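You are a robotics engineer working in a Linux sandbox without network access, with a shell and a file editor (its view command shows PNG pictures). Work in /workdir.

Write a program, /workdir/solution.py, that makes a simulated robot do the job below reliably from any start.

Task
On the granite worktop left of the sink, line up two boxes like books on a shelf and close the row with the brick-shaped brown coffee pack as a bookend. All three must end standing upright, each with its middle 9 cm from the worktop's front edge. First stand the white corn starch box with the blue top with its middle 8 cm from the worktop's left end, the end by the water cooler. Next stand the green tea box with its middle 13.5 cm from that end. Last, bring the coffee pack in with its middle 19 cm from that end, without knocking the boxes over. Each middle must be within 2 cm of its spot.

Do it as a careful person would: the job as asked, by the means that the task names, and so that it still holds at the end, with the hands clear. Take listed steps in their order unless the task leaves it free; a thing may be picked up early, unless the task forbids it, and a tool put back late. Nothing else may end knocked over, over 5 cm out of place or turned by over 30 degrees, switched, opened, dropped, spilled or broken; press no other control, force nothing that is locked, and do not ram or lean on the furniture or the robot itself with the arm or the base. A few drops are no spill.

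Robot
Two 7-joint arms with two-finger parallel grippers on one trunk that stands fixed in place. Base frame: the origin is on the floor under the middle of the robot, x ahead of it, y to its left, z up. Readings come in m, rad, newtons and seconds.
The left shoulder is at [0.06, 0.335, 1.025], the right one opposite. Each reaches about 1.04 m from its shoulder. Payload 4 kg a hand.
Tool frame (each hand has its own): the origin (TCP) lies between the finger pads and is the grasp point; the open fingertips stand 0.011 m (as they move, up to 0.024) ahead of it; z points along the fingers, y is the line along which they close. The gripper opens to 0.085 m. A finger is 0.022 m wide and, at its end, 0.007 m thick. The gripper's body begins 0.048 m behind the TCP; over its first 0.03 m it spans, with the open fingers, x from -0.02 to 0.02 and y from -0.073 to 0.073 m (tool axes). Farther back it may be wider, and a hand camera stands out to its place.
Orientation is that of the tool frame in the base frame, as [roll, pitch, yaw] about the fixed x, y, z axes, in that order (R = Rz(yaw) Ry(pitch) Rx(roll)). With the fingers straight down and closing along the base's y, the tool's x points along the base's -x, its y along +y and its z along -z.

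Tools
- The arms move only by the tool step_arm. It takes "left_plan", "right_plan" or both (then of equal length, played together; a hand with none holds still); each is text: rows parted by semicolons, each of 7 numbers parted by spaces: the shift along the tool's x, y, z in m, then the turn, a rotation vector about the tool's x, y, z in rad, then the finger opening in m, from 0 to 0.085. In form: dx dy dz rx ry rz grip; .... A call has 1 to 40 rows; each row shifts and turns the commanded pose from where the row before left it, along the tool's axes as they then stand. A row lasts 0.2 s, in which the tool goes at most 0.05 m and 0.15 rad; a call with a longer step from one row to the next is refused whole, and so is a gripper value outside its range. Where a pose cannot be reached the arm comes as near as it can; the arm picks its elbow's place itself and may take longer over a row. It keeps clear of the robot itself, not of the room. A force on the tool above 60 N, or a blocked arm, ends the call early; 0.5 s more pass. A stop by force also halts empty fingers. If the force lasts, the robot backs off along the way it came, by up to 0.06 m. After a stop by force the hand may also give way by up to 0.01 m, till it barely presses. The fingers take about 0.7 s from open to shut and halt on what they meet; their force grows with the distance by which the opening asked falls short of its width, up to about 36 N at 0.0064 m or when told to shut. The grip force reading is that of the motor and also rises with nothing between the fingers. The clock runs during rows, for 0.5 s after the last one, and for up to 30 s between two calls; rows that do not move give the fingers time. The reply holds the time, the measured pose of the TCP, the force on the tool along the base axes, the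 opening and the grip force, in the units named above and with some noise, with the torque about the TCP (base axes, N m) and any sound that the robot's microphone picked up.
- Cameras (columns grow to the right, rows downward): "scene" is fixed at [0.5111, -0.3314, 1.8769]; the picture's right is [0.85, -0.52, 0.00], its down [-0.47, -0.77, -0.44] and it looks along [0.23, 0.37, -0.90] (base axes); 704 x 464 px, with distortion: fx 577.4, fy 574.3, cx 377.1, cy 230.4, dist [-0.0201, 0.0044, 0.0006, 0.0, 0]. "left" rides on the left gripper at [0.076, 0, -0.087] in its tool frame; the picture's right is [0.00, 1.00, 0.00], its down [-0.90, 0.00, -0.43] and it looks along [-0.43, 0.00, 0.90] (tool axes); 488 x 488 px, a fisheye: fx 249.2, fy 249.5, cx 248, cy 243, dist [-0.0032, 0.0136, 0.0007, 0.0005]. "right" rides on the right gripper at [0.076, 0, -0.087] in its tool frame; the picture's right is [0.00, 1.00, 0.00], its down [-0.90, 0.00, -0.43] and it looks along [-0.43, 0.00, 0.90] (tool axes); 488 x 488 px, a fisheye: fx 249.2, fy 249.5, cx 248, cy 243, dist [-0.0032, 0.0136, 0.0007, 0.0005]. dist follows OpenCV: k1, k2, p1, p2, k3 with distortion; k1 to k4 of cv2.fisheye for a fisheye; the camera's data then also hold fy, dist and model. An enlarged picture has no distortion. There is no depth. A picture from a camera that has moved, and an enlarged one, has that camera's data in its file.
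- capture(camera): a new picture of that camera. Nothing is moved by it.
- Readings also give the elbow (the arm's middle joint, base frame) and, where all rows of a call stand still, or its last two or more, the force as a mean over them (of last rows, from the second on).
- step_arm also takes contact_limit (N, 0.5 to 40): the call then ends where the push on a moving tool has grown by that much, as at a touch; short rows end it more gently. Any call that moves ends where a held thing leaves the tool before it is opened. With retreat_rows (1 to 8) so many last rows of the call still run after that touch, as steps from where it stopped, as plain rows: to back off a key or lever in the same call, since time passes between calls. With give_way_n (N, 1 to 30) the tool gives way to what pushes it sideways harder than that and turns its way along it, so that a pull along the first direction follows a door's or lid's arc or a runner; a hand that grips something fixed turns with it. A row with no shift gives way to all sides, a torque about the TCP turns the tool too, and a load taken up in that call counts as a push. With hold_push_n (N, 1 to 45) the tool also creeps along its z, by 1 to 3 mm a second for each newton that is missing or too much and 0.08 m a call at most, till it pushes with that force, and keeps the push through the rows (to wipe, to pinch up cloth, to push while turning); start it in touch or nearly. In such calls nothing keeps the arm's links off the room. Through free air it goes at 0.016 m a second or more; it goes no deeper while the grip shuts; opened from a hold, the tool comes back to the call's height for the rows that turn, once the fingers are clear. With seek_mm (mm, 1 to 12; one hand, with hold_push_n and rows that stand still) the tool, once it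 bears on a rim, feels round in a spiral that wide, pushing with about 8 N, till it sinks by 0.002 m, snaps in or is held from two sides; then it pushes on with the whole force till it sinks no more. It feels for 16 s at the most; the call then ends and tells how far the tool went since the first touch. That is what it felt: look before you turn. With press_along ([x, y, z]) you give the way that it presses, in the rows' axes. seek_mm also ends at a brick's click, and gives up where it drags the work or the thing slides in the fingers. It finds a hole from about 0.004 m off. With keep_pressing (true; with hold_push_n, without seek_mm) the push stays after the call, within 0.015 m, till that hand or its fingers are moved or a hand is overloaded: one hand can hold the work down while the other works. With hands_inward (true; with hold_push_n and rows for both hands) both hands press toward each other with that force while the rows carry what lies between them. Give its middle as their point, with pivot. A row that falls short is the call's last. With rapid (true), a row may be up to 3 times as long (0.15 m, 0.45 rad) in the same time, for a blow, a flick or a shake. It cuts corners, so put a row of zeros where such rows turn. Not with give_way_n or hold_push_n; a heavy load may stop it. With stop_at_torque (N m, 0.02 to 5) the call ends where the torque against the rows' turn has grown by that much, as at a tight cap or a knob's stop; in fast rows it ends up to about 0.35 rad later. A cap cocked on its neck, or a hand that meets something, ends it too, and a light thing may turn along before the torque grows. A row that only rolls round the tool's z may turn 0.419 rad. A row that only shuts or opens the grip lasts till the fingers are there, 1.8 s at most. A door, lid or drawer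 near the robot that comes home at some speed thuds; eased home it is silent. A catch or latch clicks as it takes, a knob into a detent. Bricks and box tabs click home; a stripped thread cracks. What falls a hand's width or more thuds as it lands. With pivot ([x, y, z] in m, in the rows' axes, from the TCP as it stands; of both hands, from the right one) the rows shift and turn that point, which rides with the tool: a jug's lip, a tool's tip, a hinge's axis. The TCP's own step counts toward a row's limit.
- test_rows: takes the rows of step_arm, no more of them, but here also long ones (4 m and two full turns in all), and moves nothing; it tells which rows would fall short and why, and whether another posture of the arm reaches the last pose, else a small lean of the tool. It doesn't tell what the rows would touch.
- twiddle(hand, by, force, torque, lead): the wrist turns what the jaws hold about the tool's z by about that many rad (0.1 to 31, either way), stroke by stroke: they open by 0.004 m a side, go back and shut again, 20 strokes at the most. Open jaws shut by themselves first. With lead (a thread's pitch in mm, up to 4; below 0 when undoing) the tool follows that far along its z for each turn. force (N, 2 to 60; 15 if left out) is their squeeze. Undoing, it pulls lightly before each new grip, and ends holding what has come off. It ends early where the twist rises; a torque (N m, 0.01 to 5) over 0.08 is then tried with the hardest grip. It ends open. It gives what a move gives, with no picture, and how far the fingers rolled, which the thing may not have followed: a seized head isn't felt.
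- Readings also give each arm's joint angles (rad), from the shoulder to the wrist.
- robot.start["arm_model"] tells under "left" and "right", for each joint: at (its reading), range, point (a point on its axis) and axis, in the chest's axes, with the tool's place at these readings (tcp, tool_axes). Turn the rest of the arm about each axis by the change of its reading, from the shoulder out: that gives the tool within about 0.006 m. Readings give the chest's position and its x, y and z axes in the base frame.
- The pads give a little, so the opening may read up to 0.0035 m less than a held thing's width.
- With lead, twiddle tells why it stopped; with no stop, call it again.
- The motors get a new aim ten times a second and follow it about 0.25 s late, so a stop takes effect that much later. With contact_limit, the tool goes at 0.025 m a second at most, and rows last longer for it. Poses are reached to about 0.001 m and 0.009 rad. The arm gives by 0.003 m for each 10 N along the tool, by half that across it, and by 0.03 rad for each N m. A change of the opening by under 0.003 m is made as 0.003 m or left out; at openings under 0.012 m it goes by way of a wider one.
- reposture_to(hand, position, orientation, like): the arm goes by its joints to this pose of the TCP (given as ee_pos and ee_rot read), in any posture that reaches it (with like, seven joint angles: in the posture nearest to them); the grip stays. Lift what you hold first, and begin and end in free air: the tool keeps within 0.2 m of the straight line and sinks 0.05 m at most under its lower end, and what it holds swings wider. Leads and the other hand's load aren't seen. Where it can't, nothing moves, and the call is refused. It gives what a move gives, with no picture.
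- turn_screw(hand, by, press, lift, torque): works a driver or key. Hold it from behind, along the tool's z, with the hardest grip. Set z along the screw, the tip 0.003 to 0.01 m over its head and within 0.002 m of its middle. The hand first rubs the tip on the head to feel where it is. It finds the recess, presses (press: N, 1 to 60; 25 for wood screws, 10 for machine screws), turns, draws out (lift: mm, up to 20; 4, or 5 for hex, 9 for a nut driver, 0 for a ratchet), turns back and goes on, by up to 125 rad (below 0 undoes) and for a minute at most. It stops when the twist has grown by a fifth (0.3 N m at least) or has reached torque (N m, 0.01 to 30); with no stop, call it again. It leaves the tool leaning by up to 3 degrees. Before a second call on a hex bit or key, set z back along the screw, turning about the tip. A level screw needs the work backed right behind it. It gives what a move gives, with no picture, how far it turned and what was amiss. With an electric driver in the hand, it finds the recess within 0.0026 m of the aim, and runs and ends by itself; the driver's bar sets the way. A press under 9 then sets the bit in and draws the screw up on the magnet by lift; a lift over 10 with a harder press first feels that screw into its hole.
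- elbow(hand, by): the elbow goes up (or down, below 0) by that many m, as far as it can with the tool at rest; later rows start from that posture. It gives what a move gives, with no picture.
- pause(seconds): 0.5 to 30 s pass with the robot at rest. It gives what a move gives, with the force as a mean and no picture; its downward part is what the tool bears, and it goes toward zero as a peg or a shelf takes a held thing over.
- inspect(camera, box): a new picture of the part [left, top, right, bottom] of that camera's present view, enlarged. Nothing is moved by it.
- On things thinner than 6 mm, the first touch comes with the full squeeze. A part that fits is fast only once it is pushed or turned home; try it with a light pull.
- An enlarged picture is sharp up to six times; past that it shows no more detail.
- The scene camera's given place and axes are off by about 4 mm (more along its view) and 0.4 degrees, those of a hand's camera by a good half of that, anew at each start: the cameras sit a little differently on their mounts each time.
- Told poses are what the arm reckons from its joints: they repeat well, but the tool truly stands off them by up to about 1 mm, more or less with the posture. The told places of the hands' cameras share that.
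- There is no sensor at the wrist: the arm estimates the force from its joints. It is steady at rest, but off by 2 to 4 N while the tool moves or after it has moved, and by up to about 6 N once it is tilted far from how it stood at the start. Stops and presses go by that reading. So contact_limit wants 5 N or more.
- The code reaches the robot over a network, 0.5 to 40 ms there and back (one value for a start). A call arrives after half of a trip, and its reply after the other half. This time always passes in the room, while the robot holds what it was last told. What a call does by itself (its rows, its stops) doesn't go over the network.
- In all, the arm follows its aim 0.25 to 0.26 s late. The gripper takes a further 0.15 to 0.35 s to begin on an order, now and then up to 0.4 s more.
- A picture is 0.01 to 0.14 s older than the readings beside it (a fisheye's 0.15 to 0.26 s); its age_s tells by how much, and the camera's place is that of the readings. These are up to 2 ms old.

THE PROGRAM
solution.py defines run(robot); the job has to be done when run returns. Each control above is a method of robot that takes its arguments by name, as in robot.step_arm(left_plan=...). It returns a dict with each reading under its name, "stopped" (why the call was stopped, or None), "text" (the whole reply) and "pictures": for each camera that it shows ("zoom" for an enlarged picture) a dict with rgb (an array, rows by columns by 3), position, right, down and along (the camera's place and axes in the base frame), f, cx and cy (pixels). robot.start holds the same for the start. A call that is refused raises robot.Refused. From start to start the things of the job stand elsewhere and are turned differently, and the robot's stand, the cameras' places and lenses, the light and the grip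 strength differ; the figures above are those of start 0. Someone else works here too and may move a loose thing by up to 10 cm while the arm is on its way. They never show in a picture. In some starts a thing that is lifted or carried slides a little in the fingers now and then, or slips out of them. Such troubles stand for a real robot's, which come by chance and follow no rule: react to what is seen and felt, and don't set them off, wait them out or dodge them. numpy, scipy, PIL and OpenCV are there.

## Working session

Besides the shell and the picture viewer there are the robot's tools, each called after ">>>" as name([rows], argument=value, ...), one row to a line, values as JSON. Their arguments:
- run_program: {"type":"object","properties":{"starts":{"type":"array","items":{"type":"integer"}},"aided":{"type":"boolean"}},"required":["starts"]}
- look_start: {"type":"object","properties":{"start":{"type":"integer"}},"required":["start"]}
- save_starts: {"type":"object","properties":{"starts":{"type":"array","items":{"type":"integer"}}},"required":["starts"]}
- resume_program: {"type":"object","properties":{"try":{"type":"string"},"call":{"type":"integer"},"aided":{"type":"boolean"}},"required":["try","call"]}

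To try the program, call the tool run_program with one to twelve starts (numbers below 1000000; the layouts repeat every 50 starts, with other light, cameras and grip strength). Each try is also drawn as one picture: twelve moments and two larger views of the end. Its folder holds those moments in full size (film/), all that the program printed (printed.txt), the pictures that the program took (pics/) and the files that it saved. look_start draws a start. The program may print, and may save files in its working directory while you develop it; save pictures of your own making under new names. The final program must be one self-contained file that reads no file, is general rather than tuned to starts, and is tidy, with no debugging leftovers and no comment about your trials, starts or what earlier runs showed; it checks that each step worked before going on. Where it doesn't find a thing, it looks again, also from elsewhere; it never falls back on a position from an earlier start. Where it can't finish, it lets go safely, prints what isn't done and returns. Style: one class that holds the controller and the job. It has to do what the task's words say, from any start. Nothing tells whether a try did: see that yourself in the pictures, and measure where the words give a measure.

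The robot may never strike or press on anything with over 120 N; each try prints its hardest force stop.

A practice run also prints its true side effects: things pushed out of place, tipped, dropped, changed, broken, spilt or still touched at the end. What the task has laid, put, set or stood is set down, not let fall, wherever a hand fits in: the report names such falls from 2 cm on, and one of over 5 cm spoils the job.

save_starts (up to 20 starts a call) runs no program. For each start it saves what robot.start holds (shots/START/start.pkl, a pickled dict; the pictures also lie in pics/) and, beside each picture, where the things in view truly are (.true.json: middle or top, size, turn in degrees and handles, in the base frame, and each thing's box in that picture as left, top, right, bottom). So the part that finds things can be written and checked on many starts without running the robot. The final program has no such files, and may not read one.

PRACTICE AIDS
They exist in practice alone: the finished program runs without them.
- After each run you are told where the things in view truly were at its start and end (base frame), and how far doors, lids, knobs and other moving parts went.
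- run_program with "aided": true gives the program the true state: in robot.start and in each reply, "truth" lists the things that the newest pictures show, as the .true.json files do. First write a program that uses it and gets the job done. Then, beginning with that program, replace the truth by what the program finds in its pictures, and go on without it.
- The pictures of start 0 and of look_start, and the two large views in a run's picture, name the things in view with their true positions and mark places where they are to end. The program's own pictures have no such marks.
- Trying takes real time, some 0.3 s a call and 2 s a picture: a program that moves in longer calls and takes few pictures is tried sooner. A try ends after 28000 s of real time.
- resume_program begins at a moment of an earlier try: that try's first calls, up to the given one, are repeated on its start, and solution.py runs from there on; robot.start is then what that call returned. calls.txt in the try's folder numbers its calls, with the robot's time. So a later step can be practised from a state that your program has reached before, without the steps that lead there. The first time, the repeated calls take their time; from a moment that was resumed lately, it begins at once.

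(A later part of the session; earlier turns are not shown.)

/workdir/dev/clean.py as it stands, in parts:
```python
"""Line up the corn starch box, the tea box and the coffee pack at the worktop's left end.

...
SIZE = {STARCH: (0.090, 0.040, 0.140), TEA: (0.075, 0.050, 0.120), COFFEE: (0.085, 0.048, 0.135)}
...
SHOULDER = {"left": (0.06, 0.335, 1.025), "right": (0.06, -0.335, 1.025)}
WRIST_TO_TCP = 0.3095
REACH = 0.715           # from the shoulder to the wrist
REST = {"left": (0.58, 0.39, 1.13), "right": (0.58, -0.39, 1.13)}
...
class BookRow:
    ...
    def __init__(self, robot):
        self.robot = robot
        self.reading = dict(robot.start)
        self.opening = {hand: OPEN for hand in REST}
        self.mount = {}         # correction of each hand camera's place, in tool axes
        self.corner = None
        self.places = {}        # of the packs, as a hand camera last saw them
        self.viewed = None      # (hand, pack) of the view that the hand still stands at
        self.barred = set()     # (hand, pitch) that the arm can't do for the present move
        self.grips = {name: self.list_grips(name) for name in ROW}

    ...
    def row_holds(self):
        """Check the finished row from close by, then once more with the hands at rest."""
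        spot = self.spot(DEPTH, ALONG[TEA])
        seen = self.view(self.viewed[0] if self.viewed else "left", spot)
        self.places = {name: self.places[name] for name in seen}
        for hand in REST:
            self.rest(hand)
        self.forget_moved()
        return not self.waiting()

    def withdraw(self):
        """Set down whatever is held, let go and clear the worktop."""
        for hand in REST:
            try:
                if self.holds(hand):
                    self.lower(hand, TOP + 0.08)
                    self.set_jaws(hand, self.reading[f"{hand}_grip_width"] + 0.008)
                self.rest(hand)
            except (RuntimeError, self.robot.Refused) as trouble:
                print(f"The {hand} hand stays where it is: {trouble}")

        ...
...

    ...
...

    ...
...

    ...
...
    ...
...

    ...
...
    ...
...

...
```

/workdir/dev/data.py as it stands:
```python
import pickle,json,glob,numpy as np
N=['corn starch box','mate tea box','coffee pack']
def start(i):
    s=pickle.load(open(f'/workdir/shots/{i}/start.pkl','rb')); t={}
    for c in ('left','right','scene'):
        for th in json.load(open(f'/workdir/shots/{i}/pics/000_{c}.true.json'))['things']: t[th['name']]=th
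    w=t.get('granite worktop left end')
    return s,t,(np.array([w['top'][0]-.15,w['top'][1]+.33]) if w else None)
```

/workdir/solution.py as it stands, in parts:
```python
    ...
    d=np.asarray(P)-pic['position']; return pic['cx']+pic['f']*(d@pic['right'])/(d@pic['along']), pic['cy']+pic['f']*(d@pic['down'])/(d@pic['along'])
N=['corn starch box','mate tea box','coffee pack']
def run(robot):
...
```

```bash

    def rate(self, name, grip, way, others):
        """Choose hand and openings for a grip and route; the cost tells how tight it gets."""
        width = SIZE[name][1]
        positions, axes = self.grip_pose(name, grip, way.steps, way.lifts)
        high = np.c_[positions[:, :2], np.maximum(positions[:, 2], TRAVEL)]
        stretch = {hand: np.linalg.norm(high - WRIST_TO_TCP * axes[:, :, 2] - SHOULDER[hand], axis=1).max()
                   for hand in SHOULDER if (hand, grip.pitch) not in self.barred}
        hand = min(stretch, key=stretch.get, default=None)
        if hand is None or stretch[hand] > REACH:
            return None

        def room(spare, part):
            boxes = self.hand_boxes(width + spare)
            return min(self.gaps(boxes, positions[part], axes[part], *other).min() for other in others.items())

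        cost = 10 * max(0, stretch[hand] - 0.67) + self.tightness(room(0, slice(None))) / 2
        if not np.isfinite(cost):
            return None
        pick_room, pick = max((min(spare / 2, room(spare, slice(0, 1))), spare)
                              for spare in (0.024, 0.016, 0.011, 0.008, 0.005))
        release_room, release = max((min(spare / 2, room(spare, slice(-1, None))), spare)
                                    for spare in (0.016, 0.010, 0.005))
        cost += self.tightness(pick_room) + self.tightness(release_room) / 2
        corners = [self.grip_pose(name, grip, place, way.lift) for place in way.route]
        poses = [(high[0], axes[0]), (positions[0], axes[0]), *corners,
                 (positions[-1], axes[-1]), (high[-1], axes[-1])]
        return SimpleNamespace(name=name, hand=hand, grip=grip, route=way.route, lift=way.lift,
                               closing=way.closing, poses=poses, cost=cost,
                               pick_opening=width + pick, release_opening=width + release)

    @staticmethod
    def tightness(gap):
        return np.inf if gap < 0.0015 else (max(0, 0.008 - gap) / 0.006) ** 2

    def list_grips(self, name):
        """Grips on the two big faces near the top front edge, the firmest first."""
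        grips = []
        width, height = SIZE[name][1:]
        pad = self.grid(np.linspace(-0.011, 0.011, 12), self.fingertip(width) - np.linspace(0, 0.038, 20))
        for pitch, inset, drop in product((50, 60, 70, 80, 90), (0.002, 0.006, 0.010, 0.014, 0.018, 0.024),
                                          (0.001, 0.008, 0.014, 0.020, 0.028)):
            grip = SimpleNamespace(pitch=pitch, inset=inset, drop=drop)
            position, axes = self.grip_pose(name, grip, np.zeros(3))
            palm = self.hand_boxes(width)[-2:]
            if self.gaps(palm, position[None], axes[None], name, np.zeros(3))[0] < 0.003:
                continue
            x, _, z = (position + pad.reshape(-1, 2) @ axes[:, ::2].T).T
            covered = np.mean((x > 0.002 - SIZE[name][0] / 2) & (z < TOP + height - 0.002))
            grip.weakness = 1.15 - covered - 2 * inset - 2 * drop + 0.002 * abs(pitch - 60)
            if covered > 0.3:
                grips.append(grip)
        return sorted(grips, key=lambda grip: grip.weakness)

    def grip_pose(self, name, grip, place, lift=0.0):
        length, _, height = SIZE[name]
        spin = self.spin(place[..., 2])
        position = place * [1, 1, 0] + (grip.inset - length / 2) * spin[..., 0]
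        position[..., 2] = TOP + height - grip.drop + lift
        return position, spin @ self.pitched(grip.pitch)

    @staticmethod
    def fingertip(opening):
        """How far the fingertips stand ahead of the TCP."""
        return np.sqrt(0.0575 ** 2 - (opening / 2 - 0.0057) ** 2) - 0.033

    def hand_boxes(self, opening):
        """The hand as boxes (low and high corner) in tool axes; the last two are palm and wrist."""
        y, tip = opening / 2, self.fingertip(opening)
        finger = np.array([[(-0.011, y, tip - 0.038), (0.011, y + 0.009, tip)],
                           [(-0.007, y, tip - 0.038), (0.007, y + 0.014, tip - 0.012)],
                           [(-0.0135, y, -0.09), (0.0135, y + 0.033, tip - 0.035)]])
        body = [[(-0.0195, -y - 0.014, -0.09), (0.0195, y + 0.014, -0.030)],
                [(-0.053, -0.05, -0.30), (0.09, 0.05, -0.075)]]
        return np.vstack([finger, np.sort(finger * [1, -1, 1], axis=1), body])

    def gaps(self, boxes, positions, axes, name, place):
        """For each pose, the least gap between boxes that ride on it and a standing pack."""
        size, frame = np.array(SIZE[name]), self.spin(place[2])
        offsets = (positions - [place[0], place[1], TOP + size[2] / 2]) @ frame
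        moving = axes.transpose(0, 2, 1) @ frame
        fixed = np.broadcast_to(np.eye(3), moving.shape)
        crossed = np.cross(moving[:, :, None], fixed[:, None]).reshape(-1, 9, 3) + 1e-9
        normals = np.concatenate([moving, fixed, crossed], 1).transpose(0, 2, 1)
        normals = normals / np.linalg.norm(normals, axis=1, keepdims=True)
        along = moving @ normals
        apart = np.abs(boxes.mean(1) @ along + offsets[:, None] @ normals)
        spans = (boxes[:, 1] - boxes[:, 0]) @ np.abs(along) + size[None] @ np.abs(normals)
        return (apart - spans / 2).max(2).min(1)

    # ---------------------------------------------------------------- looking

    def get_ready(self):
        for hand in REST:
            self.reposture(hand)
            self.set_jaws(hand, OPEN)
            self.mount[hand] = np.zeros(3)
            self.mount[hand] = self.mount_error(self.picture(hand), *self.pose(hand))

    def find_worktop(self):
        """Find the front left corner roughly, then measure it from right above."""
        for camera in ("scene", "left", "right"):
            rough = self.seek_corner(self.picture(camera))
            if rough is None:
                continue
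            for offset in ((-0.01, -0.06), (-0.03, -0.12), (0.02, -0.02)):
                position = np.r_[rough[:2] + self.turn(rough[2]) @ offset, TRAVEL]
                self.travel("left", (position, self.spin(rough[2]) @ self.pitched(25)), OPEN)
                self.corner = self.fit_corner(self.picture("left"), rough)
                if self.corner is not None:
                    return
            self.rest("left")
        raise RuntimeError("the worktop's left end is not to be seen")

    def locate_missing(self):
        for name in reversed(ROW):
            if name not in self.places:
                self.locate(name)

    def locate(self, name):
        """Look where the scene camera shows the pack, failing that all along the worktop."""
        for hint in self.hints(name):
            if hint is not None and name in self.view("left" if hint[1] > -0.05 else "right", hint):
                return
        raise RuntimeError(f"the {name} is not to be seen standing on the worktop")

    def hints(self, name):
        yield self.find_top(self.picture("scene"), name)
        for hand in REST:
            self.rest(hand)
        yield self.find_top(self.picture("scene"), name)
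        for depth, along in product((0.09, 0.22), (0.12, 0.26, 0.40, 0.54)):
            yield self.spot(depth, along)

    def view_pack(self, hand, name):
        """Look at a pack from straight in front, following it if it stands elsewhere."""
        for _ in range(3):
            expected = self.places.get(name)
            if expected is None or name not in self.view(hand, expected):
                break
            if np.hypot(*(self.places[name] - expected)[:2]) < 0.03:
                self.viewed = (hand, name)
                return
        self.places.pop(name, None)

    def view(self, hand, place):
        """Point a hand camera at a place; note and return the packs that it sees well."""
        axes = self.spin(self.corner[2]) @ self.pitched(55)
        position = np.r_[place[:2] - 0.085 * self.turn(self.corner[2])[:, 0], TRAVEL + 0.01]
        while np.linalg.norm(position - WRIST_TO_TCP * axes[:, 2] - SHOULDER[hand]) > REACH - 0.015:
            position[:2] += 0.01 * (SHOULDER[hand] - position)[:2]
        self.travel(hand, (position, axes), OPEN)
        picture = self.picture(hand)
        seen = {name: self.find_top(picture, name) for name in ROW}
        seen = {name: found for name, found in seen.items()
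                if found is not None and np.hypot(*(found - picture["position"])[:2]) < 0.26}
        self.places.update(seen)
        return list(seen)

    def forget_moved(self):
        """Drop the place of any pack that the scene camera now shows somewhere else."""
        picture = self.picture("scene")
        for name, place in list(self.places.items()):
            seen = self.find_top(picture, name)
            if seen is not None and np.hypot(*(seen - place)[:2]) > 0.025:
                del self.places[name]

    def picture(self, camera):
        picture = dict(self.call("capture", camera=camera)["pictures"][camera])
        picture["rgb"] = picture["rgb"].astype(np.float32)
        if camera in self.mount:
            picture["position"] = picture["position"] + self.pose(camera)[1] @ self.mount[camera]
        return picture

    # ---------------------------------------------------------------- reading pictures

    @staticmethod
    def sample(picture, points):
        """The colours at a 2-D array of points in the base frame, and which of them are in view."""
        rays = points - picture["position"]
        x, y, z = (rays @ picture[axis] for axis in ("right", "down", "along"))
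        k = picture.get("dist", np.zeros(5))
        if picture.get("model") == "fisheye":
            radius = np.maximum(np.hypot(x, y), 1e-9)
            angle = np.arctan2(radius, z)
            gain = angle * np.polyval([k[3], k[2], k[1], k[0], 1], angle ** 2) / radius
            a, b, ahead = x * gain, y * gain, angle < 1.05
        else:
            a, b, ahead = x / np.maximum(z, 0.02), y / np.maximum(z, 0.02), z > 0.02
            square = a * a + b * b
            gain = np.polyval([k[4], k[1], k[0], 1], square)
            a, b = (a * gain + 2 * k[2] * a * b + k[3] * (square + 2 * a * a),
                    b * gain + 2 * k[3] * a * b + k[2] * (square + 2 * b * b))
        u = (picture["cx"] + picture["f"] * a).astype(np.float32)
        v = (picture["cy"] + picture.get("fy", picture["f"]) * b).astype(np.float32)
        rows, columns = picture["rgb"].shape[:2]
        seen = ahead & (u > 0) & (u < columns - 1) & (v > 0) & (v < rows - 1)
        return cv2.remap(picture["rgb"], u, v, cv2.INTER_LINEAR, borderMode=cv2.BORDER_REPLICATE), seen

    def sample_level(self, picture, xy, z):
        return self.sample(picture, np.dstack([xy, np.full(xy.shape[:2], z)]))

    def mount_error(self, picture, tcp, axes):
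        """How far a hand camera sits off its told place, from the outline of the open finger pads."""
        eye = (picture["position"] - tcp) @ axes
        points, normals = [], []
        for side in ((1, 1, 1), (1, -1, 1)):
            for a, b in np.multiply(PAD_OUTLINE, side):
                normal = np.cross(b - a, a - eye)
                normal *= np.sign(normal @ (a - np.multiply((0, 0.046, 0), side))) / np.linalg.norm(normal)
                points.extend(np.linspace(a, b, 6))
                normals.extend([normal] * 6)
        error = np.zeros(3)
        for step, span in ((0.0008, 0.0008), (0.0002, 0.0005)):
            tries = error + step * (np.indices((15, 15, 15)).reshape(3, -1).T - 7)
            outside, inside = (
                self.sample(picture, tcp + (points + np.multiply(normals, out) - tries[:, None]) @ axes.T)[0]
                for out in (span, -span))
            contrast = np.log((outside.mean(-1) + 20) / (inside.mean(-1) + 20)).mean(1)
            error = tries[contrast.argmax()]
        return error

    def seek_corner(self, picture):
        """The rough place of the corner where the speckled granite ends to the front and left."""
        step = 0.003
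        xy = self.grid(np.arange(0.35, 1.15, step), np.arange(-0.35, 0.65, step))
        rgb, seen = self.sample_level(picture, xy, TOP)
        grey = ndimage.gaussian_filter(np.log(rgb.mean(-1) + 4), 0.7)
        bends = [np.abs(2 * grey - np.roll(grey, (i, j), (0, 1)) - np.roll(grey, (-i, -j), (0, 1)))
                 for i, j in ((3, 0), (0, 3), (2, 2), (2, -2))]
        speckle = np.min([cv2.medianBlur(np.clip(500 * bend, 0, 255).astype(np.uint8), 7) for bend in bends], 0)
        vote = (seen * np.clip((speckle / 500 - 0.075) / 0.03, -1, 1)).astype(np.float32)

        def pattern(x, y):
            front = (np.abs(x) < 0.05) & (y < 0) & (y > -0.28)
            end = (np.abs(y) < 0.05) & (x > 0) & (x < 0.12)
            return (np.sign(x) * front / front.sum() - np.sign(y) * end / end.sum()) / 2

        return self.match(vote, xy, pattern, 100, np.arange(-12, 13, 3), 0.45)

    def fit_corner(self, picture, place):
        """Refine the corner's place on the front edge and the left end; None if they don't show."""
        for _ in range(2):
            corner, (back, left) = place[:2], self.turn(place[2]).T
            front = [(along + 0.03, self.edge_offset(picture, corner - along * left, -left, -back))
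                     for along in np.arange(0.015, 0.30, 0.04)]
            front = np.array([pair for pair in front if pair[1] is not None])
            end = [self.edge_offset(picture, corner + depth * back, back, left) for depth in (0.012, 0.035, 0.06)]
            end = [offset for offset in end if offset is not None]
            if len(front) < 3 or not end:
                return None
            slope, offset = stats.theilslopes(front[:, 1], front[:, 0], method="joint")[:2]
            place = np.r_[corner - offset * back + np.median(end) * left, place[2] - slope]
        return place

    def edge_offset(self, picture, start, along, outward):
        """How far outward of a 6 cm stretch of line the granite's speckle ends, or None."""
        out = np.arange(-0.03, 0.03, 0.0005)
        xy = start + self.grid(out, np.arange(0, 0.06, 0.001)) @ [outward, along]
        rgb, seen = self.sample_level(picture, xy, TOP)
        grey = np.log(rgb.mean(-1) + 4)
        rough = np.abs(ndimage.gaussian_filter1d(grey, 1.5) - ndimage.gaussian_filter1d(grey, 8)).mean(1)
        inside, outside = np.median(rough[:40]), np.median(rough[-40:])
        if not seen[20:-20].all() or inside < 2 * outside:
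            return None
        return out[np.cumsum(np.minimum(rough, inside) - (inside + outside) / 2).argmax()]

    def find_top(self, picture, name):
        """The place of an upright pack, by the colour, size and height of its top; or None."""
        length, width, height = SIZE[name]
        xy = self.corner[:2] + self.grid(np.arange(-0.1, 0.48, 0.002), np.arange(-0.85, 0.1, 0.002))
        rgb, seen = self.sample_level(picture, xy, TOP + height)
        like = self.likeness(picture, name, cv2.GaussianBlur(rgb, (0, 0), 0.7)) * seen

        def pattern(x, y):
            out = np.maximum(np.abs(x) - length / 2, np.abs(y) - width / 2)
            rim, surround = (out < 0) & (out > -0.01), (out > 0) & (out < 0.01)
            return rim / rim.sum() - surround / surround.sum()

        rough = self.match(like, xy, pattern, 32, np.arange(-90, 90, 7.5), 0.3)
        return None if rough is None else self.fit_top(picture, name, rough)

    def fit_top(self, picture, name, place):
        """Fit the outline of a pack's top near a given place; None if it doesn't show there."""
        half = np.array(SIZE[name][:2]) / 2
        stations = [((0, side), (s, side)) for side in (-1, 1) for s in (-0.72, -0.36, 0, 0.36, 0.72)]
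        stations += [((side, 0), (side, s)) for side in (-1, 1) for s in (-0.55, 0, 0.55)]
        normal, point = np.array(stations).transpose(1, 0, 2)
        point = point * half
        design = np.c_[normal, point[:, 0] * normal[:, 1] - point[:, 1] * normal[:, 0], (point * normal).sum(1)]
        out = np.arange(-0.012, 0.012, 0.00025)
        strip = self.grid(out, np.linspace(-0.006, 0.006, 9))
        strips = np.vstack([p + strip @ [n, n[::-1]] for p, n in zip(point, normal)])
        scale = 1.0
        for _ in range(3):
            xy = place[:2] + scale * strips @ self.turn(place[2]).T
            rgb, seen = self.sample_level(picture, xy, TOP + SIZE[name][2])
            profile = (self.likeness(picture, name, rgb) * seen).mean(1).reshape(len(point), -1)
            fall = -12.5 * ndimage.gaussian_filter1d(profile, 5, order=1, mode="nearest")
            beyond = np.cumsum(profile[:, ::-1], 1)[:, ::-1] / 48
            edge = (fall - beyond).argmax(1)
            sharp = (fall[range(len(point)), edge] > 0.3) & (seen.reshape(len(point), -1).mean(1) > 0.75)
            if sharp.sum() < 8:
                return None
            weight = sharp * 1.0
            for _ in range(8):
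                fit = np.linalg.lstsq(np.vstack([design * weight[:, None], [0, 0, 0, 0.005]]),
                                      np.r_[out[edge] * weight, 0.005 * (1 - scale)], rcond=None)[0]
                miss = np.abs(design @ fit - out[edge])
                weight = sharp / np.hypot(1, miss / 0.001)
            place = place + np.r_[scale * self.turn(place[2]) @ fit[:2], fit[2]]
            scale *= 1 + fit[3]
        good = sharp & (miss < 0.002)
        sides = np.add.reduceat(good.astype(int), (0, 5, 10, 13))
        if sides.sum() < 10 or sides[:2].min() < 2 or abs(scale - 1) > 0.12:
            return None
        return place

    def likeness(self, picture, name, rgb):
        """From 0 to 1, how well colours match a pack's top. The granite gives the colour cast."""
        if "granite" not in picture:
            patch = self.grid(np.arange(0.01, 0.3, 0.004), -np.arange(0.01, 0.6, 0.004))
            colours, seen = self.sample_level(picture, self.corner[:2] + patch @ self.turn(self.corner[2]).T, TOP)
            picture["granite"] = np.median(colours[seen], 0) if seen.any() else np.zeros(3)
        log = np.log((rgb + 4) / (picture["granite"] + 4))
        distance = np.linalg.norm(log[..., ::2] - log[..., 1:2] - TINT[name], axis=-1)
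        return np.clip(1.3 - distance / 0.36, 0, 1).astype(np.float32)

    def match(self, image, xy, pattern, radius, degrees, least):
        """The place at which a pattern fits a map of the points xy best, if it fits well enough."""
        best = None
        offsets = self.grid(*[np.arange(-radius, radius + 1) * (xy[1, 0, 0] - xy[0, 0, 0])] * 2)
        for yaw in np.radians(degrees):
            kernel = pattern(*np.moveaxis(offsets @ self.turn(yaw), -1, 0)).astype(np.float32)
            score = cv2.filter2D(image, -1, kernel, borderType=cv2.BORDER_CONSTANT)
            if score.max() > least:
                least, best = score.max(), np.r_[xy.reshape(-1, 2)[score.argmax()], yaw]
        return best

    # ---------------------------------------------------------------- driving the arms

    def call(self, control, **arguments):
        reply = getattr(self.robot, control)(**arguments)
        self.reading.update(reply)
        return reply

    def pose(self, hand):
        axes = Rotation.from_euler("xyz", self.reading[f"{hand}_ee_rot"]).as_matrix()
        return np.array(self.reading[f"{hand}_ee_pos"]), axes

    def holds(self, hand):
        return self.reading[f"{hand}_grasp_force"] > HOLD

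    def rows(self, hand, poses, step, turn):
        """Rows that lead from the present pose in straight lines through the given ones."""
        rows = []
        for (here, axes), (there, new_axes) in zip([self.pose(hand), *poses], poses):
            rotation = Rotation.from_matrix(axes.T @ new_axes).as_rotvec()
            count = int(max(np.linalg.norm(there - here) / step, np.linalg.norm(rotation) / turn)) + 1
            for done in np.arange(count) / count:
                shift = (there - here) @ axes @ Rotation.from_rotvec(rotation * done).as_matrix()
                rows.append([*shift / count, *rotation / count, self.opening[hand]])
        return rows

    @staticmethod
    def as_plan(hand, rows):
        return {f"{hand}_plan": "; ".join(" ".join(f"{value:.6f}" for value in row) for row in rows)}

    def in_reach(self, hand, poses):
        reply = self.robot.test_rows(**self.as_plan(hand, self.rows(hand, poses, 1.0, 3.0)))
        return "fall short" not in reply["text"]

    def move(self, hand, poses, step, turn=0.14, **guards):
        """Go through the poses by so much a row; tell whether the hand got there unstopped."""
        self.viewed = None
        rows = self.rows(hand, poses, step, turn)
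        for first in range(0, len(rows), 40):
            if self.call("step_arm", **self.as_plan(hand, rows[first:first + 40]), **guards)["stopped"]:
                return False
        return np.linalg.norm(self.pose(hand)[0] - poses[-1][0]) < 0.005

    def set_jaws(self, hand, opening):
        self.opening[hand] = min(opening, OPEN)
        self.call("step_arm", **self.as_plan(hand, [[0] * 6 + [self.opening[hand]]]))

    def rise(self, hand):
        position, axes = self.pose(hand)
        if position[2] < TRAVEL - 0.01:
            self.move(hand, [(np.r_[position[:2], TRAVEL], axes)], 0.008)
        if self.pose(hand)[0][2] < TRAVEL - 0.02:
            raise RuntimeError(f"the {hand} hand can't rise clear of the packs")

    def travel(self, hand, pose, opening):
        """Take an empty hand to a pose above the packs, with the other one out of its way."""
        self.rest("left" if hand == "right" else "right")
        self.rise(hand)
        if not self.in_reach(hand, [pose]):
            self.rest(hand)
        self.opening[hand] = opening
        return self.move(hand, [pose], 0.03)

    def rest(self, hand):
        """Park a hand in front of its shoulder, with the arm in a posture far from its limits."""
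        if np.linalg.norm(self.pose(hand)[0] - REST[hand]) > 0.01:
            self.rise(hand)
            self.opening[hand] = OPEN
            self.move(hand, [(np.array(REST[hand]), self.pitched(25))], 0.04)
            if np.abs(np.subtract(self.reading[f"{hand}_joint angles"], REST_JOINTS)).max() > 0.6:
                self.reposture(hand)

    def reposture(self, hand):
        orientation = Rotation.from_matrix(self.pitched(25)).as_euler("xyz").tolist()
        self.call("reposture_to", hand=hand, position=list(REST[hand]), orientation=orientation,
                  like=list(REST_JOINTS))

    # ---------------------------------------------------------------- geometry

    def spot(self, depth, along):
        """The place so far from the worktop's front edge and left end, square to them."""
        return self.corner + np.r_[self.turn(self.corner[2]) @ (depth, -along), 0]

    def measure(self, place):
        """A place's distances from the worktop's front edge and left end."""
        return (place - self.corner)[:2] @ self.turn(self.corner[2]) * (1, -1)

    @staticmethod
    def pitched(degrees):
        """Tool axes with the fingers tilted forward from straight down and the camera on top."""
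        sin, cos = np.sin(np.radians(degrees)), np.cos(np.radians(degrees))
        return np.array([[cos, 0, sin], [0, -1, 0], [sin, 0, -cos]])

    @staticmethod
    def spin(yaw):
        return Rotation.from_rotvec(np.multiply.outer(yaw, (0, 0, 1.0))).as_matrix()

    @staticmethod
    def turn(yaw):
        return np.array([[np.cos(yaw), -np.sin(yaw)], [np.sin(yaw), np.cos(yaw)]])

    @staticmethod
    def grid(first, second):
        return np.stack(np.meshgrid(first, second, indexing="ij"), -1)


def run(robot):
    BookRow(robot).run()
E
cat > tp.py <<'E'
import sys,time; sys.path.insert(0,'/workdir/dev')
from data import *
from clean import *
class R: start={}
def desc(b,m):
    return '%s %s p%d in%.0f dr%.0f w%.2f lane%.3f lift%.3f ->%.3f open+%.0f/+%.0f cost %.2f'%(m.name[:6],m.hand,m.grip.pitch,m.grip.inset*1e3,m.grip.drop*1e3,m.grip.weakness,b.measure(m.route[1])[0],m.lift,b.measure(m.route[-1])[1],(m.pick_opening-SIZE[m.name][1])*1e3,(m.release_opening-SIZE[m.name][1])*1e3,m.cost)
def sim(b,verbose=True):
    out=[]
    for k in range(8):
        w=b.waiting()
        if not w: return out,True
        t0=time.time()
        try: m=b.next_move(w[0])
        except RuntimeError as e: out.append(str(e)); return out,False
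        out.append(desc(b,m)+' %.1fs'%(time.time()-t0))
        b.places[m.name]=m.route[-1]
    return out,False
if __name__=='__main__':
  for i in map(int,sys.argv[1:]):
    s,t,c=start(i)
    if c is None: continue
    b=BookRow(R); b.corner=np.r_[c+[-.003,.003],0]
    b.places={a:np.r_[t[n]['centre'][:2],0] for a,n in zip(ROW,N)}
    print(i,c.round(2)); print('   '+'\n   '.join(sim(b)[0]))
E
time python tp.py 0 1 2 6 15 16 22 25 29; nproc
```

```text
0 [0.68 0.31]
   corn s left p60 in18 dr20 w0.09 lane0.090 lift0.012 ->0.080 open+16/+16 cost 0.36 0.0s
   tea bo right p90 in24 dr28 w0.11 lane0.090 lift0.012 ->0.220 open+24/+16 cost 0.35 1.7s
   tea bo left p90 in2 dr28 w0.60 lane0.090 lift0.012 ->0.145 open+24/+5 cost 1.66 0.1s
   coffee right p90 in24 dr28 w0.11 lane0.090 lift0.012 ->0.240 open+24/+10 cost 0.65 1.0s
   coffee left p90 in14 dr1 w0.83 lane0.090 lift0.005 ->0.190 open+24/+16 cost 2.03 0.0s
1 [0.68 0.26]
   corn s left p60 in18 dr20 w0.09 lane0.090 lift0.012 ->0.080 open+24/+16 cost 0.28 0.0s
   tea bo right p90 in24 dr28 w0.11 lane0.090 lift0.012 ->0.220 open+24/+16 cost 0.36 1.4s
   tea bo left p90 in2 dr28 w0.60 lane0.090 lift0.012 ->0.145 open+24/+5 cost 1.66 0.1s
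   coffee right p90 in24 dr28 w0.11 lane0.090 lift0.012 ->0.240 open+24/+10 cost 0.55 0.9s
   coffee left p90 in14 dr1 w0.83 lane0.090 lift0.005 ->0.190 open+24/+16 cost 2.03 0.0s
2 [0.68 0.21]
   corn s left p60 in18 dr20 w0.09 lane0.090 lift0.012 ->0.080 open+24/+16 cost 0.37 0.0s
   coffee right p90 in24 dr28 w0.11 lane0.090 lift0.012 ->0.520 open+16/+16 cost 0.21 3.9s
   tea bo right p90 in24 dr28 w0.11 lane0.090 lift0.012 ->0.220 open+24/+16 cost 0.42 1.5s
   tea bo left p90 in2 dr28 w0.60 lane0.090 lift0.012 ->0.145 open+24/+5 cost 1.66 0.1s
   coffee right p90 in24 dr28 w0.11 lane0.090 lift0.012 ->0.240 open+24/+10 cost 0.53 0.9s
   coffee left p90 in14 dr1 w0.83 lane0.090 lift0.005 ->0.190 open+24/+16 cost 2.03 0.0s
6 [0.73 0.31]
   corn s left p60 in18 dr20 w0.09 lane0.090 lift0.012 ->0.080 open+24/+16 cost 0.29 0.0s
   tea bo left p90 in24 dr28 w0.11 lane0.090 lift0.012 ->0.220 open+24/+16 cost 0.32 1.3s
   tea bo left p90 in2 dr28 w0.60 lane0.090 lift0.012 ->0.145 open+24/+5 cost 1.66 0.1s
   coffee right p90 in24 dr28 w0.11 lane0.090 lift0.012 ->0.240 open+24/+10 cost 0.51 0.9s
   coffee left p90 in14 dr1 w0.83 lane0.090 lift0.005 ->0.190 open+24/+16 cost 2.03 0.0s
15 [0.68 0.26]
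   corn s left p60 in18 dr20 w0.09 lane0.090 lift0.012 ->0.080 open+24/+16 cost 0.52 0.0s
   coffee right p70 in24 dr1 w0.63 lane0.090 lift0.012 ->0.500 open+8/+16 cost 2.06 16.0s
   tea bo right p90 in24 dr28 w0.11 lane0.090 lift0.012 ->0.220 open+16/+16 cost 0.38 1.3s
   tea bo left p90 in2 dr28 w0.60 lane0.090 lift0.012 ->0.145 open+24/+5 cost 1.66 0.1s
   coffee right p90 in24 dr28 w0.11 lane0.090 lift0.012 ->0.240 open+24/+10 cost 0.51 0.8s
   coffee left p90 in14 dr1 w0.83 lane0.090 lift0.005 ->0.190 open+24/+16 cost 2.03 0.0s
16 [0.73 0.21]
   corn s left p60 in24 dr8 w0.27 lane0.090 lift0.012 ->0.080 open+16/+16 cost 1.11 0.0s
   tea bo right p90 in24 dr28 w0.11 lane0.090 lift0.012 ->0.220 open+24/+16 cost 0.34 1.6s
   tea bo left p90 in2 dr28 w0.60 lane0.090 lift0.012 ->0.145 open+24/+5 cost 1.66 0.1s
   coffee right p90 in24 dr28 w0.11 lane0.090 lift0.012 ->0.240 open+24/+10 cost 0.62 0.9s
   coffee left p90 in14 dr1 w0.83 lane0.090 lift0.005 ->0.190 open+24/+16 cost 2.03 0.0s
22 [0.68 0.21]
   corn s left p60 in18 dr20 w0.09 lane0.090 lift0.012 ->0.080 open+24/+16 cost 0.32 0.0s
   tea bo right p90 in24 dr28 w0.11 lane0.090 lift0.012 ->0.220 open+24/+16 cost 0.29 1.6s
   tea bo left p90 in2 dr28 w0.60 lane0.090 lift0.012 ->0.145 open+24/+5 cost 1.66 0.1s
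   coffee right p90 in24 dr28 w0.11 lane0.090 lift0.012 ->0.240 open+24/+10 cost 0.49 0.9s
   coffee left p90 in14 dr1 w0.83 lane0.090 lift0.005 ->0.190 open+24/+16 cost 2.03 0.0s
25 [0.73 0.26]
   corn s left p90 in24 dr28 w0.11 lane0.090 lift0.012 ->0.080 open+24/+16 cost 0.42 0.0s
   tea bo right p90 in24 dr28 w0.11 lane0.090 lift0.012 ->0.220 open+24/+16 cost 0.34 1.1s
   tea bo left p90 in2 dr28 w0.60 lane0.090 lift0.012 ->0.145 open+24/+5 cost 1.66 0.1s
   coffee right p90 in24 dr28 w0.11 lane0.090 lift0.012 ->0.240 open+24/+10 cost 0.59 0.9s
   coffee left p90 in14 dr1 w0.83 lane0.090 lift0.005 ->0.190 open+24/+16 cost 2.03 0.0s
29 [0.63 0.21]
   corn s left p50 in18 dr14 w0.19 lane0.090 lift0.012 ->0.080 open+5/+16 cost 2.07 0.1s
   tea bo right p90 in24 dr28 w0.11 lane0.090 lift0.012 ->0.220 open+24/+16 cost 0.28 1.7s
   tea bo left p90 in2 dr28 w0.60 lane0.090 lift0.012 ->0.145 open+24/+5 cost 1.66 0.1s
   coffee right p90 in24 dr28 w0.11 lane0.090 lift0.012 ->0.240 open+24/+10 cost 0.51 0.9s
   coffee left p90 in14 dr1 w0.83 lane0.090 lift0.005 ->0.190 open+24/+16 cost 2.03 0.0s
2
real	0m44.193s
user	0m43.747s
sys	0m0.176s
```

```bash
cd /workdir/dev && python - <<'E'
s=open('clean.py').read()
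old=s[s.index("        stretch = {hand: np.linalg"):s.index("        def room(spare, part):")]
new='''        strain = {hand: self.strain(hand, np.vstack([positions, high]), np.vstack([axes, axes]))
                  for hand in REST if (hand, grip.pitch) not in self.barred}
        hand = min(strain, key=strain.get, default=None)
        if hand is None or not np.isfinite(strain[hand]):
            return None

'''
s=s.replace(old,new)
s=s.replace("cost = 10 * max(0, stretch[hand] - 0.67) + self.tightness(room(0, slice(None))) / 2","cost = strain[hand] + self.tightness(room(0, slice(None))) / 2")
s=s.replace("cost += self.tightness(pick_room) + self.tightness(release_room) / 2","cost += 2 * self.tightness(pick_room) + self.tightness(release_room) / 2")
s=s.replace('''    @staticmethod
    def tightness(gap):''','''    def strain(self, hand, positions, axes):
        """The cost of a far stretched or closely folded arm, and a little for changing hands."""
        spans = np.linalg.norm(positions - WRIST_TO_TCP * axes[:, :, 2] - SHOULDER[hand], axis=1)
        if spans.max() > REACH:
            return np.inf
        return 10 * max(0, spans.max() - 0.67) + 4 * max(0, 0.46 - spans.min()) + 0.2 * (hand != self.active)

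    @staticmethod
    def tightness(gap):''')
s=s.replace('''        self.viewed = None      # (hand''','''        self.active = "left"    # the hand that last went over the worktop
        self.viewed = None      # (hand''')
s=s.replace('''        self.opening[hand] = opening
        return self.move(hand, [pose], 0.03)''','''        self.active, self.opening[hand] = hand, opening
        return self.move(hand, [pose], 0.03)''')
s=s.replace('self.view(self.viewed[0] if self.viewed else "left", spot)','self.view(self.active, spot)')
open('clean.py','w').write(s)
s=open('tp.py').read()
s=s.replace("b.places[m.name]=m.route[-1]","b.places[m.name]=m.route[-1]; b.active=m.hand")
open('tp.py','w').write(s)
E
cat > tail.py <<'E'


import pickle, time, traceback
TN = dict(zip(("corn starch box", "mate tea box", "coffee pack"), ROW))
class Dbg(BookRow):
    def __init__(s, robot):
        super().__init__(robot); s.truth = {}; s.log = []; s.ev = open("events.txt", "w"); s.tag = ""; s.n = 0; s.held = None; s.brief = []
        s.note(robot.start)
    def say(s, *a, brief=False):
        line = "%6.1f #%d " % (s.reading["time"], s.n) + " ".join(str(x) for x in a)
        s.ev.write(line + "\n"); s.ev.flush()
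        if brief: print(line)
    def note(s, rep):
        for t in rep.get("truth") or []:
            if "centre" not in t: continue
            n = TN.get(t["name"], t["name"]); o = s.truth.get(n)
            if o and (np.abs(np.subtract(o["centre"], t["centre"])).max() > 0.0025 or abs(o["yaw"] - t["yaw"]) > 2 or abs(o["tilt"] - t["tilt"]) > 1):
                s.say("TRUTH", n, o["centre"], o["yaw"], "->", t["centre"], t["yaw"], t["tilt"], brief=n != s.held and np.abs(np.subtract(o["centre"], t["centre"])).max() > 0.015)
            s.truth[n] = t
    def call(s, control, **kw):
        rep = super().call(control, **kw); s.n += 1; s.note(rep)
        if control == "capture":
            s.log.append(dict(tag=s.tag, cam=kw["camera"], pic=rep["pictures"][kw["camera"]], truth=dict(s.truth), n=s.n, mount=dict(s.mount), corner=s.corner,
                              places=dict(s.places), pose={h: s.pose(h) for h in REST}))
        elif control != "test_rows":
            h = kw.get("hand") or ("left" if "left_plan" in kw else "right")
            s.say(control[:4], h[0], np.round(rep[h + "_ee_pos"], 4), "j", rep[h + "_joint angles"], "el", np.round(rep[h + "_elbow"], 2), "F", rep[h + "_force"], "w", rep[h + "_grip_width"], rep[h + "_grasp_force"])
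            if rep["stopped"]: s.say("STOP", s.tag, rep["stopped"][:110], rep[h + "_force"], rep[h + "_grip_width"], rep[h + "_grasp_force"], brief=True)
            if "sound" in rep["text"] or "thud" in rep["text"]: s.say("SOUND", rep["text"][-200:], brief=True)
        return rep
    def err(s, n, p):
        if p is None: return None
        t = s.truth.get(n)
        return np.round(p, 3) if t is None else "%+.1f %+.1f %+.1fdeg" % (*(1e3 * (p[:2] - t["centre"][:2])), np.degrees(p[2]) - t["yaw"])
    def view(s, hand, place):
        s.tag = "view"; r = super().view(hand, place); s.say("VIEW", hand, [(n[:6], s.err(n, s.places[n])) for n in r]); return r
    def still_there(s, hand, name, planned):
        s.tag = "near " + name; r = super().still_there(hand, name, planned)
        s.say("NEAR", name, r, brief=not r); return r
    def forget_moved(s):
        s.tag = "scene"; b = set(s.places); super().forget_moved()
        if b != set(s.places): s.say("FORGOT", b - set(s.places), brief=True)
    def in_reach(s, hand, poses):
        r = super().in_reach(hand, poses)
        if not r: s.say("OUT OF REACH", hand, len(poses), s.robot.test_rows(**s.as_plan(hand, s.rows(hand, poses, 1.0, 3.0)))["text"][:300], brief=True)
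        return r
    def shift(s, m):
        s.say("SHIFT %s %s p%d in%.0f dr%.0f lane%.3f lift%.3f ->%.3f +%.0f/+%.0f cost %.2f" % (m.name[:6], m.hand, m.grip.pitch, m.grip.inset * 1e3, m.grip.drop * 1e3, s.measure(m.route[1])[0], m.lift, s.measure(m.route[-1])[1], (m.pick_opening - SIZE[m.name][1]) * 1e3, (m.release_opening - SIZE[m.name][1]) * 1e3, m.cost))
        s.brief.append(m.name[0:3] + m.hand[0].upper())
        super().shift(m)
    def take(s, hand, name):
        r = super().take(hand, name); s.say("TAKE", name, r, s.reading[hand + "_grip_width"], s.reading[hand + "_grasp_force"], "asked %.4f" % s.opening[hand], brief=not r)
        s.brief[-1] += "%.0f" % s.reading[hand + "_grasp_force"]; s.held = name; return r
    def lower(s, hand, level):
        if s.truth: s.tag = "held"; s.picture(hand); s.say("HELD", s.truth[s.held], s.pose(hand)[0])
        super().lower(hand, level)
    def find_worktop(s):
        s.tag = "corner"; super().find_worktop(); s.say("CORNER", np.round(s.corner, 4), {h: np.round(m * 1e3, 1) for h, m in s.mount.items()})


def run(robot):
    d = Dbg(robot)
    try:
        d.run()
    except Exception:
        traceback.print_exc()
    print(" ".join(d.brief), "t=%.0f" % d.reading["time"])
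    pickle.dump(d.log, open("log.pkl", "wb"))
E
cat clean.py tail.py > ../solution.py; python tp.py 0 6 29
```

```text
0 [0.68 0.31]
   corn s left p60 in18 dr20 w0.09 lane0.090 lift0.012 ->0.080 open+16/+16 cost 0.40 0.0s
   tea bo left p90 in24 dr28 w0.11 lane0.090 lift0.012 ->0.220 open+24/+16 cost 0.37 2.6s
   tea bo right p90 in2 dr28 w0.60 lane0.090 lift0.012 ->0.145 open+24/+5 cost 1.86 0.1s
   coffee right p50 in18 dr20 w0.12 lane0.090 lift0.012 ->0.260 open+24/+16 cost 0.64 1.4s
   coffee right p90 in14 dr1 w0.83 lane0.090 lift0.005 ->0.190 open+24/+16 cost 2.20 0.0s
6 [0.73 0.31]
   corn s left p60 in18 dr20 w0.09 lane0.090 lift0.012 ->0.080 open+24/+16 cost 0.29 0.0s
   tea bo left p90 in24 dr28 w0.11 lane0.090 lift0.012 ->0.220 open+24/+16 cost 0.32 1.9s
   tea bo left p90 in2 dr28 w0.60 lane0.090 lift0.012 ->0.145 open+24/+5 cost 1.72 0.1s
   coffee left p90 in24 dr28 w0.11 lane0.090 lift0.012 ->0.240 open+24/+10 cost 0.66 1.3s
   coffee left p90 in14 dr1 w0.83 lane0.090 lift0.005 ->0.190 open+24/+16 cost 2.03 0.0s
29 [0.63 0.21]
   tea bo left p70 in2 dr28 w0.56 lane0.090 lift0.012 ->0.400 open+24/+16 cost 1.09 3.6s
   corn s left p50 in18 dr20 w0.11 lane0.090 lift0.012 ->0.080 open+24/+16 cost 0.39 0.0s
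   tea bo left p90 in24 dr28 w0.11 lane0.090 lift0.012 ->0.220 open+16/+16 cost 0.30 2.1s
   tea bo left p90 in2 dr28 w0.60 lane0.090 lift0.012 ->0.145 open+24/+5 cost 1.85 0.1s
   coffee right p50 in18 dr20 w0.12 lane0.090 lift0.012 ->0.240 open+24/+10 cost 0.82 1.8s
   coffee right p90 in14 dr1 w0.83 lane0.090 lift0.005 ->0.190 open+24/+16 cost 2.10 0.0s
```

>>> run_program(starts=[0,1], aided=true)

```text
start 0: the program ran to its end; ended at 26 s after 19 calls; force stops 0; side effects: none; picture: runs/006_start0/film.png
truly, at the start (base frame, m): corn starch box middle [0.818, 0.001, 0.97], turned 0.0 degrees; granite worktop left end top [0.83, -0.02, 0.9], turned -90.0 degrees; mate tea box middle [0.806, -0.094, 0.96], turned 0.0 degrees; coffee pack middle [0.724, -0.283, 0.967], turned 0.0 degrees
truly, at the end (base frame, m): corn starch box middle [0.818, 0.001, 0.97], turned 0.0 degrees; granite worktop left end top [0.83, -0.02, 0.9], turned -90.0 degrees; mate tea box middle [0.806, -0.094, 0.96], turned 0.0 degrees; coffee pack middle [0.724, -0.283, 0.967], turned 0.0 degrees; steel flask lid middle [0.965, -0.01, 1.065], turned -90.0 degrees; steel flask middle [0.965, -0.01, 0.984], turned -90.0 degrees; sandwich toaster switch middle [1.023, -0.173, 0.922], turned to -10.0 degrees (shut -10.0, open 10.0); sandwich toaster lid middle [1.113, -0.105, 0.986], turned to -0.0 degrees (shut 0.0, open 96.0); white saucer middle [0.93, 0.2, 0.91], turned -90.0 degrees
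truly, parts that move: sandwich toaster switch turns from -10 (shut) to 10 (open) degrees: -10 at the start, -10 to -10 on the way, -10 at the end; sandwich toaster lid turns from 0 (shut) to 96 (open) degrees: -0 at the start, -0 to -0 on the way, -0 at the end
Traceback (most recent call last):
  File "solution.py", line 769, in run
    d.run()
    ~~~~~^^
  File "solution.py", line 59, in run
    self.line_up()
    ~~~~~~~~~~~~^^
  File "solution.py", line 68, in line_up
    self.locate_missing()
    ~~~~~~~~~~~~~~~~~~~^^
  File "solution.py", line 377, in locate_missing
    self.locate(name)
    ~~~~~~~~~~~^^^^^^
  File "solution.py", line 382, in locate
    if hint is not None and name in self.view("left" if hint[1] > -0.05 else "right", hint):
                                    ~~~~~~~~~^^^^^^^^^^^^^^^^^^^^^^^^^^^^^^^^^^^^^^^^^^^^^^
  File "solution.py", line 741, in view
    s.tag = "view"; r = super().view(hand, place); s.say("VIEW", hand, [(n[:6], s.err(n, s.places[n])) for n in r]); return r
                        ~~~~~~~~~~~~^^^^^^^^^^^^^
  File "solution.py", line 412, in view
    picture = self.picture(hand)
  File "solution.py", line 428, in picture
    picture = dict(self.call("capture", camera=camera)["pictures"][camera])
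                   ~~~~~~~~~^^^^^^^^^^^^^^^^^^^^^^^^^^
  File "solution.py", line 726, in call
    rep = super().call(control, **kw); s.n += 1; s.note(rep)
                                                 ~~~~~~^^^^^
  File "solution.py", line 722, in note
    if o and (np.abs(np.subtract(o["centre"], t["centre"])).max() > 0.0025 or abs(o["yaw"] - t["yaw"]) > 2 or abs(o["tilt"] - t["tilt"]) > 1):
                                                                                  ~^^^^^^^
KeyError: 'yaw'
 t=26

start 1: the program ran to its end; ended at 23 s after 15 calls; force stops 0; side effects: none; picture: runs/006_start1/film.png
truly, at the start (base frame, m): corn starch box middle [0.787, 0.007, 0.97], turned 0.0 degrees; granite worktop left end top [0.83, -0.07, 0.9], turned -90.0 degrees; mate tea box middle [0.868, -0.099, 0.96], turned 0.0 degrees; coffee pack middle [0.816, -0.233, 0.967], turned 0.0 degrees
truly, at the end (base frame, m): corn starch box middle [0.787, 0.007, 0.97], turned 0.0 degrees; granite worktop left end top [0.83, -0.07, 0.9], turned -90.0 degrees; mate tea box middle [0.868, -0.099, 0.96], turned 0.0 degrees; coffee pack middle [0.816, -0.233, 0.967], turned 0.0 degrees; steel flask lid middle [0.965, -0.06, 1.065], turned -90.0 degrees; steel flask middle [0.965, -0.06, 0.984], turned -90.0 degrees; sandwich toaster switch middle [1.023, -0.223, 0.922], turned to -10.0 degrees (shut -10.0, open 10.0); sandwich toaster lid middle [1.113, -0.155, 0.986], turned to -0.0 degrees (shut 0.0, open 96.0)
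truly, parts that move: sandwich toaster switch turns from -10 (shut) to 10 (open) degrees: -10 at the start, -10 to -10 on the way, -10 at the end; sandwich toaster lid turns from 0 (shut) to 96 (open) degrees: -0 at the start, -0 to -0 on the way, -0 at the end
Traceback (most recent call last):
  File "solution.py", line 769, in run
    d.run()
    ~~~~~^^
  File "solution.py", line 59, in run
    self.line_up()
    ~~~~~~~~~~~~^^
  File "solution.py", line 68, in line_up
    self.locate_missing()
    ~~~~~~~~~~~~~~~~~~~^^
  File "solution.py", line 377, in locate_missing
    self.locate(name)
    ~~~~~~~~~~~^^^^^^
  File "solution.py", line 382, in locate
    if hint is not None and name in self.view("left" if hint[1] > -0.05 else "right", hint):
                                    ~~~~~~~~~^^^^^^^^^^^^^^^^^^^^^^^^^^^^^^^^^^^^^^^^^^^^^^
  File "solution.py", line 741, in view
    s.tag = "view"; r = super().view(hand, place); s.say("VIEW", hand, [(n[:6], s.err(n, s.places[n])) for n in r]); return r
                        ~~~~~~~~~~~~^^^^^^^^^^^^^
  File "solution.py", line 412, in view
    picture = self.picture(hand)
  File "solution.py", line 428, in picture
    picture = dict(self.call("capture", camera=camera)["pictures"][camera])
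                   ~~~~~~~~~^^^^^^^^^^^^^^^^^^^^^^^^^^
  File "solution.py", line 726, in call
    rep = super().call(control, **kw); s.n += 1; s.note(rep)
                                                 ~~~~~~^^^^^
  File "solution.py", line 722, in note
    if o and (np.abs(np.subtract(o["centre"], t["centre"])).max() > 0.0025 or abs(o["yaw"] - t["yaw"]) > 2 or abs(o["tilt"] - t["tilt"]) > 1):
                                                                                  ~^^^^^^^
KeyError: 'yaw'
 t=23
```

```bash
cd /workdir/dev && sed -i 's/if "centre" not in t: continue/if "centre" not in t or "yaw" not in t or "tilt" not in t: continue/' tail.py && cat clean.py tail.py > ../solution.py; cat ../runs/006_start0/events.txt
```

```text
   8.5 #1 repo l [0.5799 0.3901 1.1302] j [-0.173, 0.192, -0.019, 1.466, -0.072, 1.051, 0.18] el [0.14 0.35 1.44] F [-0.3, -2.3, -1.1] w 0.0853 0.0
   9.2 #2 step l [0.5799 0.39   1.1299] j [-0.173, 0.192, -0.019, 1.466, -0.072, 1.051, 0.18] el [0.14 0.35 1.44] F [-0.4, -2.4, -1.1] w 0.0853 0.1
  16.8 #4 repo r [ 0.5805 -0.3899  1.13  ] j [-0.173, 0.194, -0.024, 1.464, -0.066, 1.052, 0.171] el [ 0.14 -0.35  1.44] F [-0.4, 0.6, 0.2] w 0.0853 0.0
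  17.6 #5 step r [ 0.5804 -0.3899  1.1303] j [-0.173, 0.194, -0.024, 1.464, -0.066, 1.052, 0.171] el [ 0.14 -0.35  1.44] F [-0.4, 0.6, 0.1] w 0.0853 0.1
  19.6 #8 step l [0.6627 0.2463 1.1196] j [0.168, 0.41, -0.031, 1.192, 0.127, 1.122, -0.279] el [0.23 0.31 1.41] F [-0.8, -0.7, -1.9] w 0.0853 0.1
  19.6 #9 CORNER [0.6787 0.3113 0.0024] {'left': array([ 0.8, -0.2,  3.8]), 'right': array([0.4, 0. , 0.8])}
  21.4 #11 step l [0.5782 0.3903 1.1305] j [-0.175, 0.185, -0.023, 1.477, -0.07, 1.044, 0.175] el [0.13 0.35 1.44] F [-1.3, -2.2, -1.9] w 0.0853 0.1
  23.1 #12 step r [ 0.6377 -0.2855  1.1306] j [0.227, 0.101, 0.103, 1.916, 0.518, 0.194, -0.588] el [ 0.1  -0.33  1.44] F [2.5, -2.1, 0.3] w 0.0853 0.0
  23.1 #13 VIEW right [('coffee', '+1.3 +1.6 +0.8deg')]
  26.0 #15 step r [ 0.7219 -0.098   1.1297] j [0.719, 0.426, 0.312, 1.485, 0.656, 0.454, -0.97] el [ 0.2  -0.22  1.41] F [1.6, -0.5, -1.9] w 0.0853 0.1
```

>>> run_program(starts=[0,1], aided=true)

```text
start 0: the program ran to its end; ended at 71 s after 42 calls; force stops 0; side effects: none; picture: runs/007_start0/film.png
truly, at the start (base frame, m): corn starch box middle [0.818, 0.001, 0.97], turned 0.0 degrees; granite worktop left end top [0.83, -0.02, 0.9], turned -90.0 degrees; mate tea box middle [0.806, -0.094, 0.96], turned 0.0 degrees; coffee pack middle [0.724, -0.283, 0.967], turned 0.0 degrees
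truly, at the end (base frame, m): corn starch box middle [0.765, 0.232, 0.97], turned 0.0 degrees; granite worktop left end top [0.83, -0.02, 0.9], turned -90.0 degrees; mate tea box middle [0.806, -0.094, 0.96], turned 0.0 degrees; coffee pack middle [0.724, -0.283, 0.967], turned 0.0 degrees
truly, parts that move: sandwich toaster switch turns from -10 (shut) to 10 (open) degrees: -10 at the start, -10 to -10 on the way, -10 at the end; sandwich toaster lid turns from 0 (shut) to 96 (open) degrees: -0 at the start, -0 to -0 on the way, -0 at the end; sink cabinet second drawer slides from 0 (shut) to 360 (open) mm: 0 at the start, 0 to 0 on the way, 0 at the end
Stopped: there is no safe way to move the tea box
Not done: tea box, coffee pack.
corR13 t=71

start 1: the program ran to its end; ended at 198 s after 123 calls; force stops 0; side effects: none; picture: runs/007_start1/film.png
truly, at the start (base frame, m): corn starch box middle [0.787, 0.007, 0.97], turned 0.0 degrees; granite worktop left end top [0.83, -0.07, 0.9], turned -90.0 degrees; mate tea box middle [0.868, -0.099, 0.96], turned 0.0 degrees; coffee pack middle [0.816, -0.233, 0.967], turned 0.0 degrees
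truly, at the end (base frame, m): corn starch box middle [0.768, 0.183, 0.97], turned 0.0 degrees; granite worktop left end top [0.83, -0.07, 0.9], turned -90.0 degrees; mate tea box middle [0.767, 0.128, 0.96], turned 0.0 degrees; coffee pack middle [0.771, 0.074, 0.967], turned 1.0 degrees
truly, parts that move: sandwich toaster switch turns from -10 (shut) to 10 (open) degrees: -10 at the start, -10 to -10 on the way, -10 at the end; sandwich toaster lid turns from 0 (shut) to 96 (open) degrees: -0 at the start, -0 to -0 on the way, -0 at the end; sink cabinet second drawer slides from 0 (shut) to 360 (open) mm: 0 at the start, 0 to 0 on the way, 0 at the end
  51.0 #26 STOP held stopped in row 13 (right hand): the force on the tool changed by as much as was asked; the commanded pose now  [0.3, 2.4, -0.6] 0.0394 14.5
  90.8 #44 STOP held stopped in row 6 (right hand): the force on the tool changed by as much as was asked; the commanded pose now l [0.9, 1.1, -1.2] 0.0491 11.8
  92.6 #45 STOP held stopped in row 7 (right hand): the force on the tool changed by as much as was asked; the commanded pose now l [0.7, 1.1, -0.4] 0.0491 11.9
 155.4 #77 STOP held stopped in row 7 (right hand): the force on the tool changed by as much as was asked; the commanded pose now l [2.4, -1.0, -0.2] 0.0468 38.6
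 157.0 #78 STOP held stopped in row 5 (right hand): the force on the tool changed by as much as was asked; the commanded pose now l [2.9, 0.3, -0.2] 0.0468 38.7
All three stand on their spots.
corR14 teaR12 teaR14 cofR42 cofR42 t=198
```

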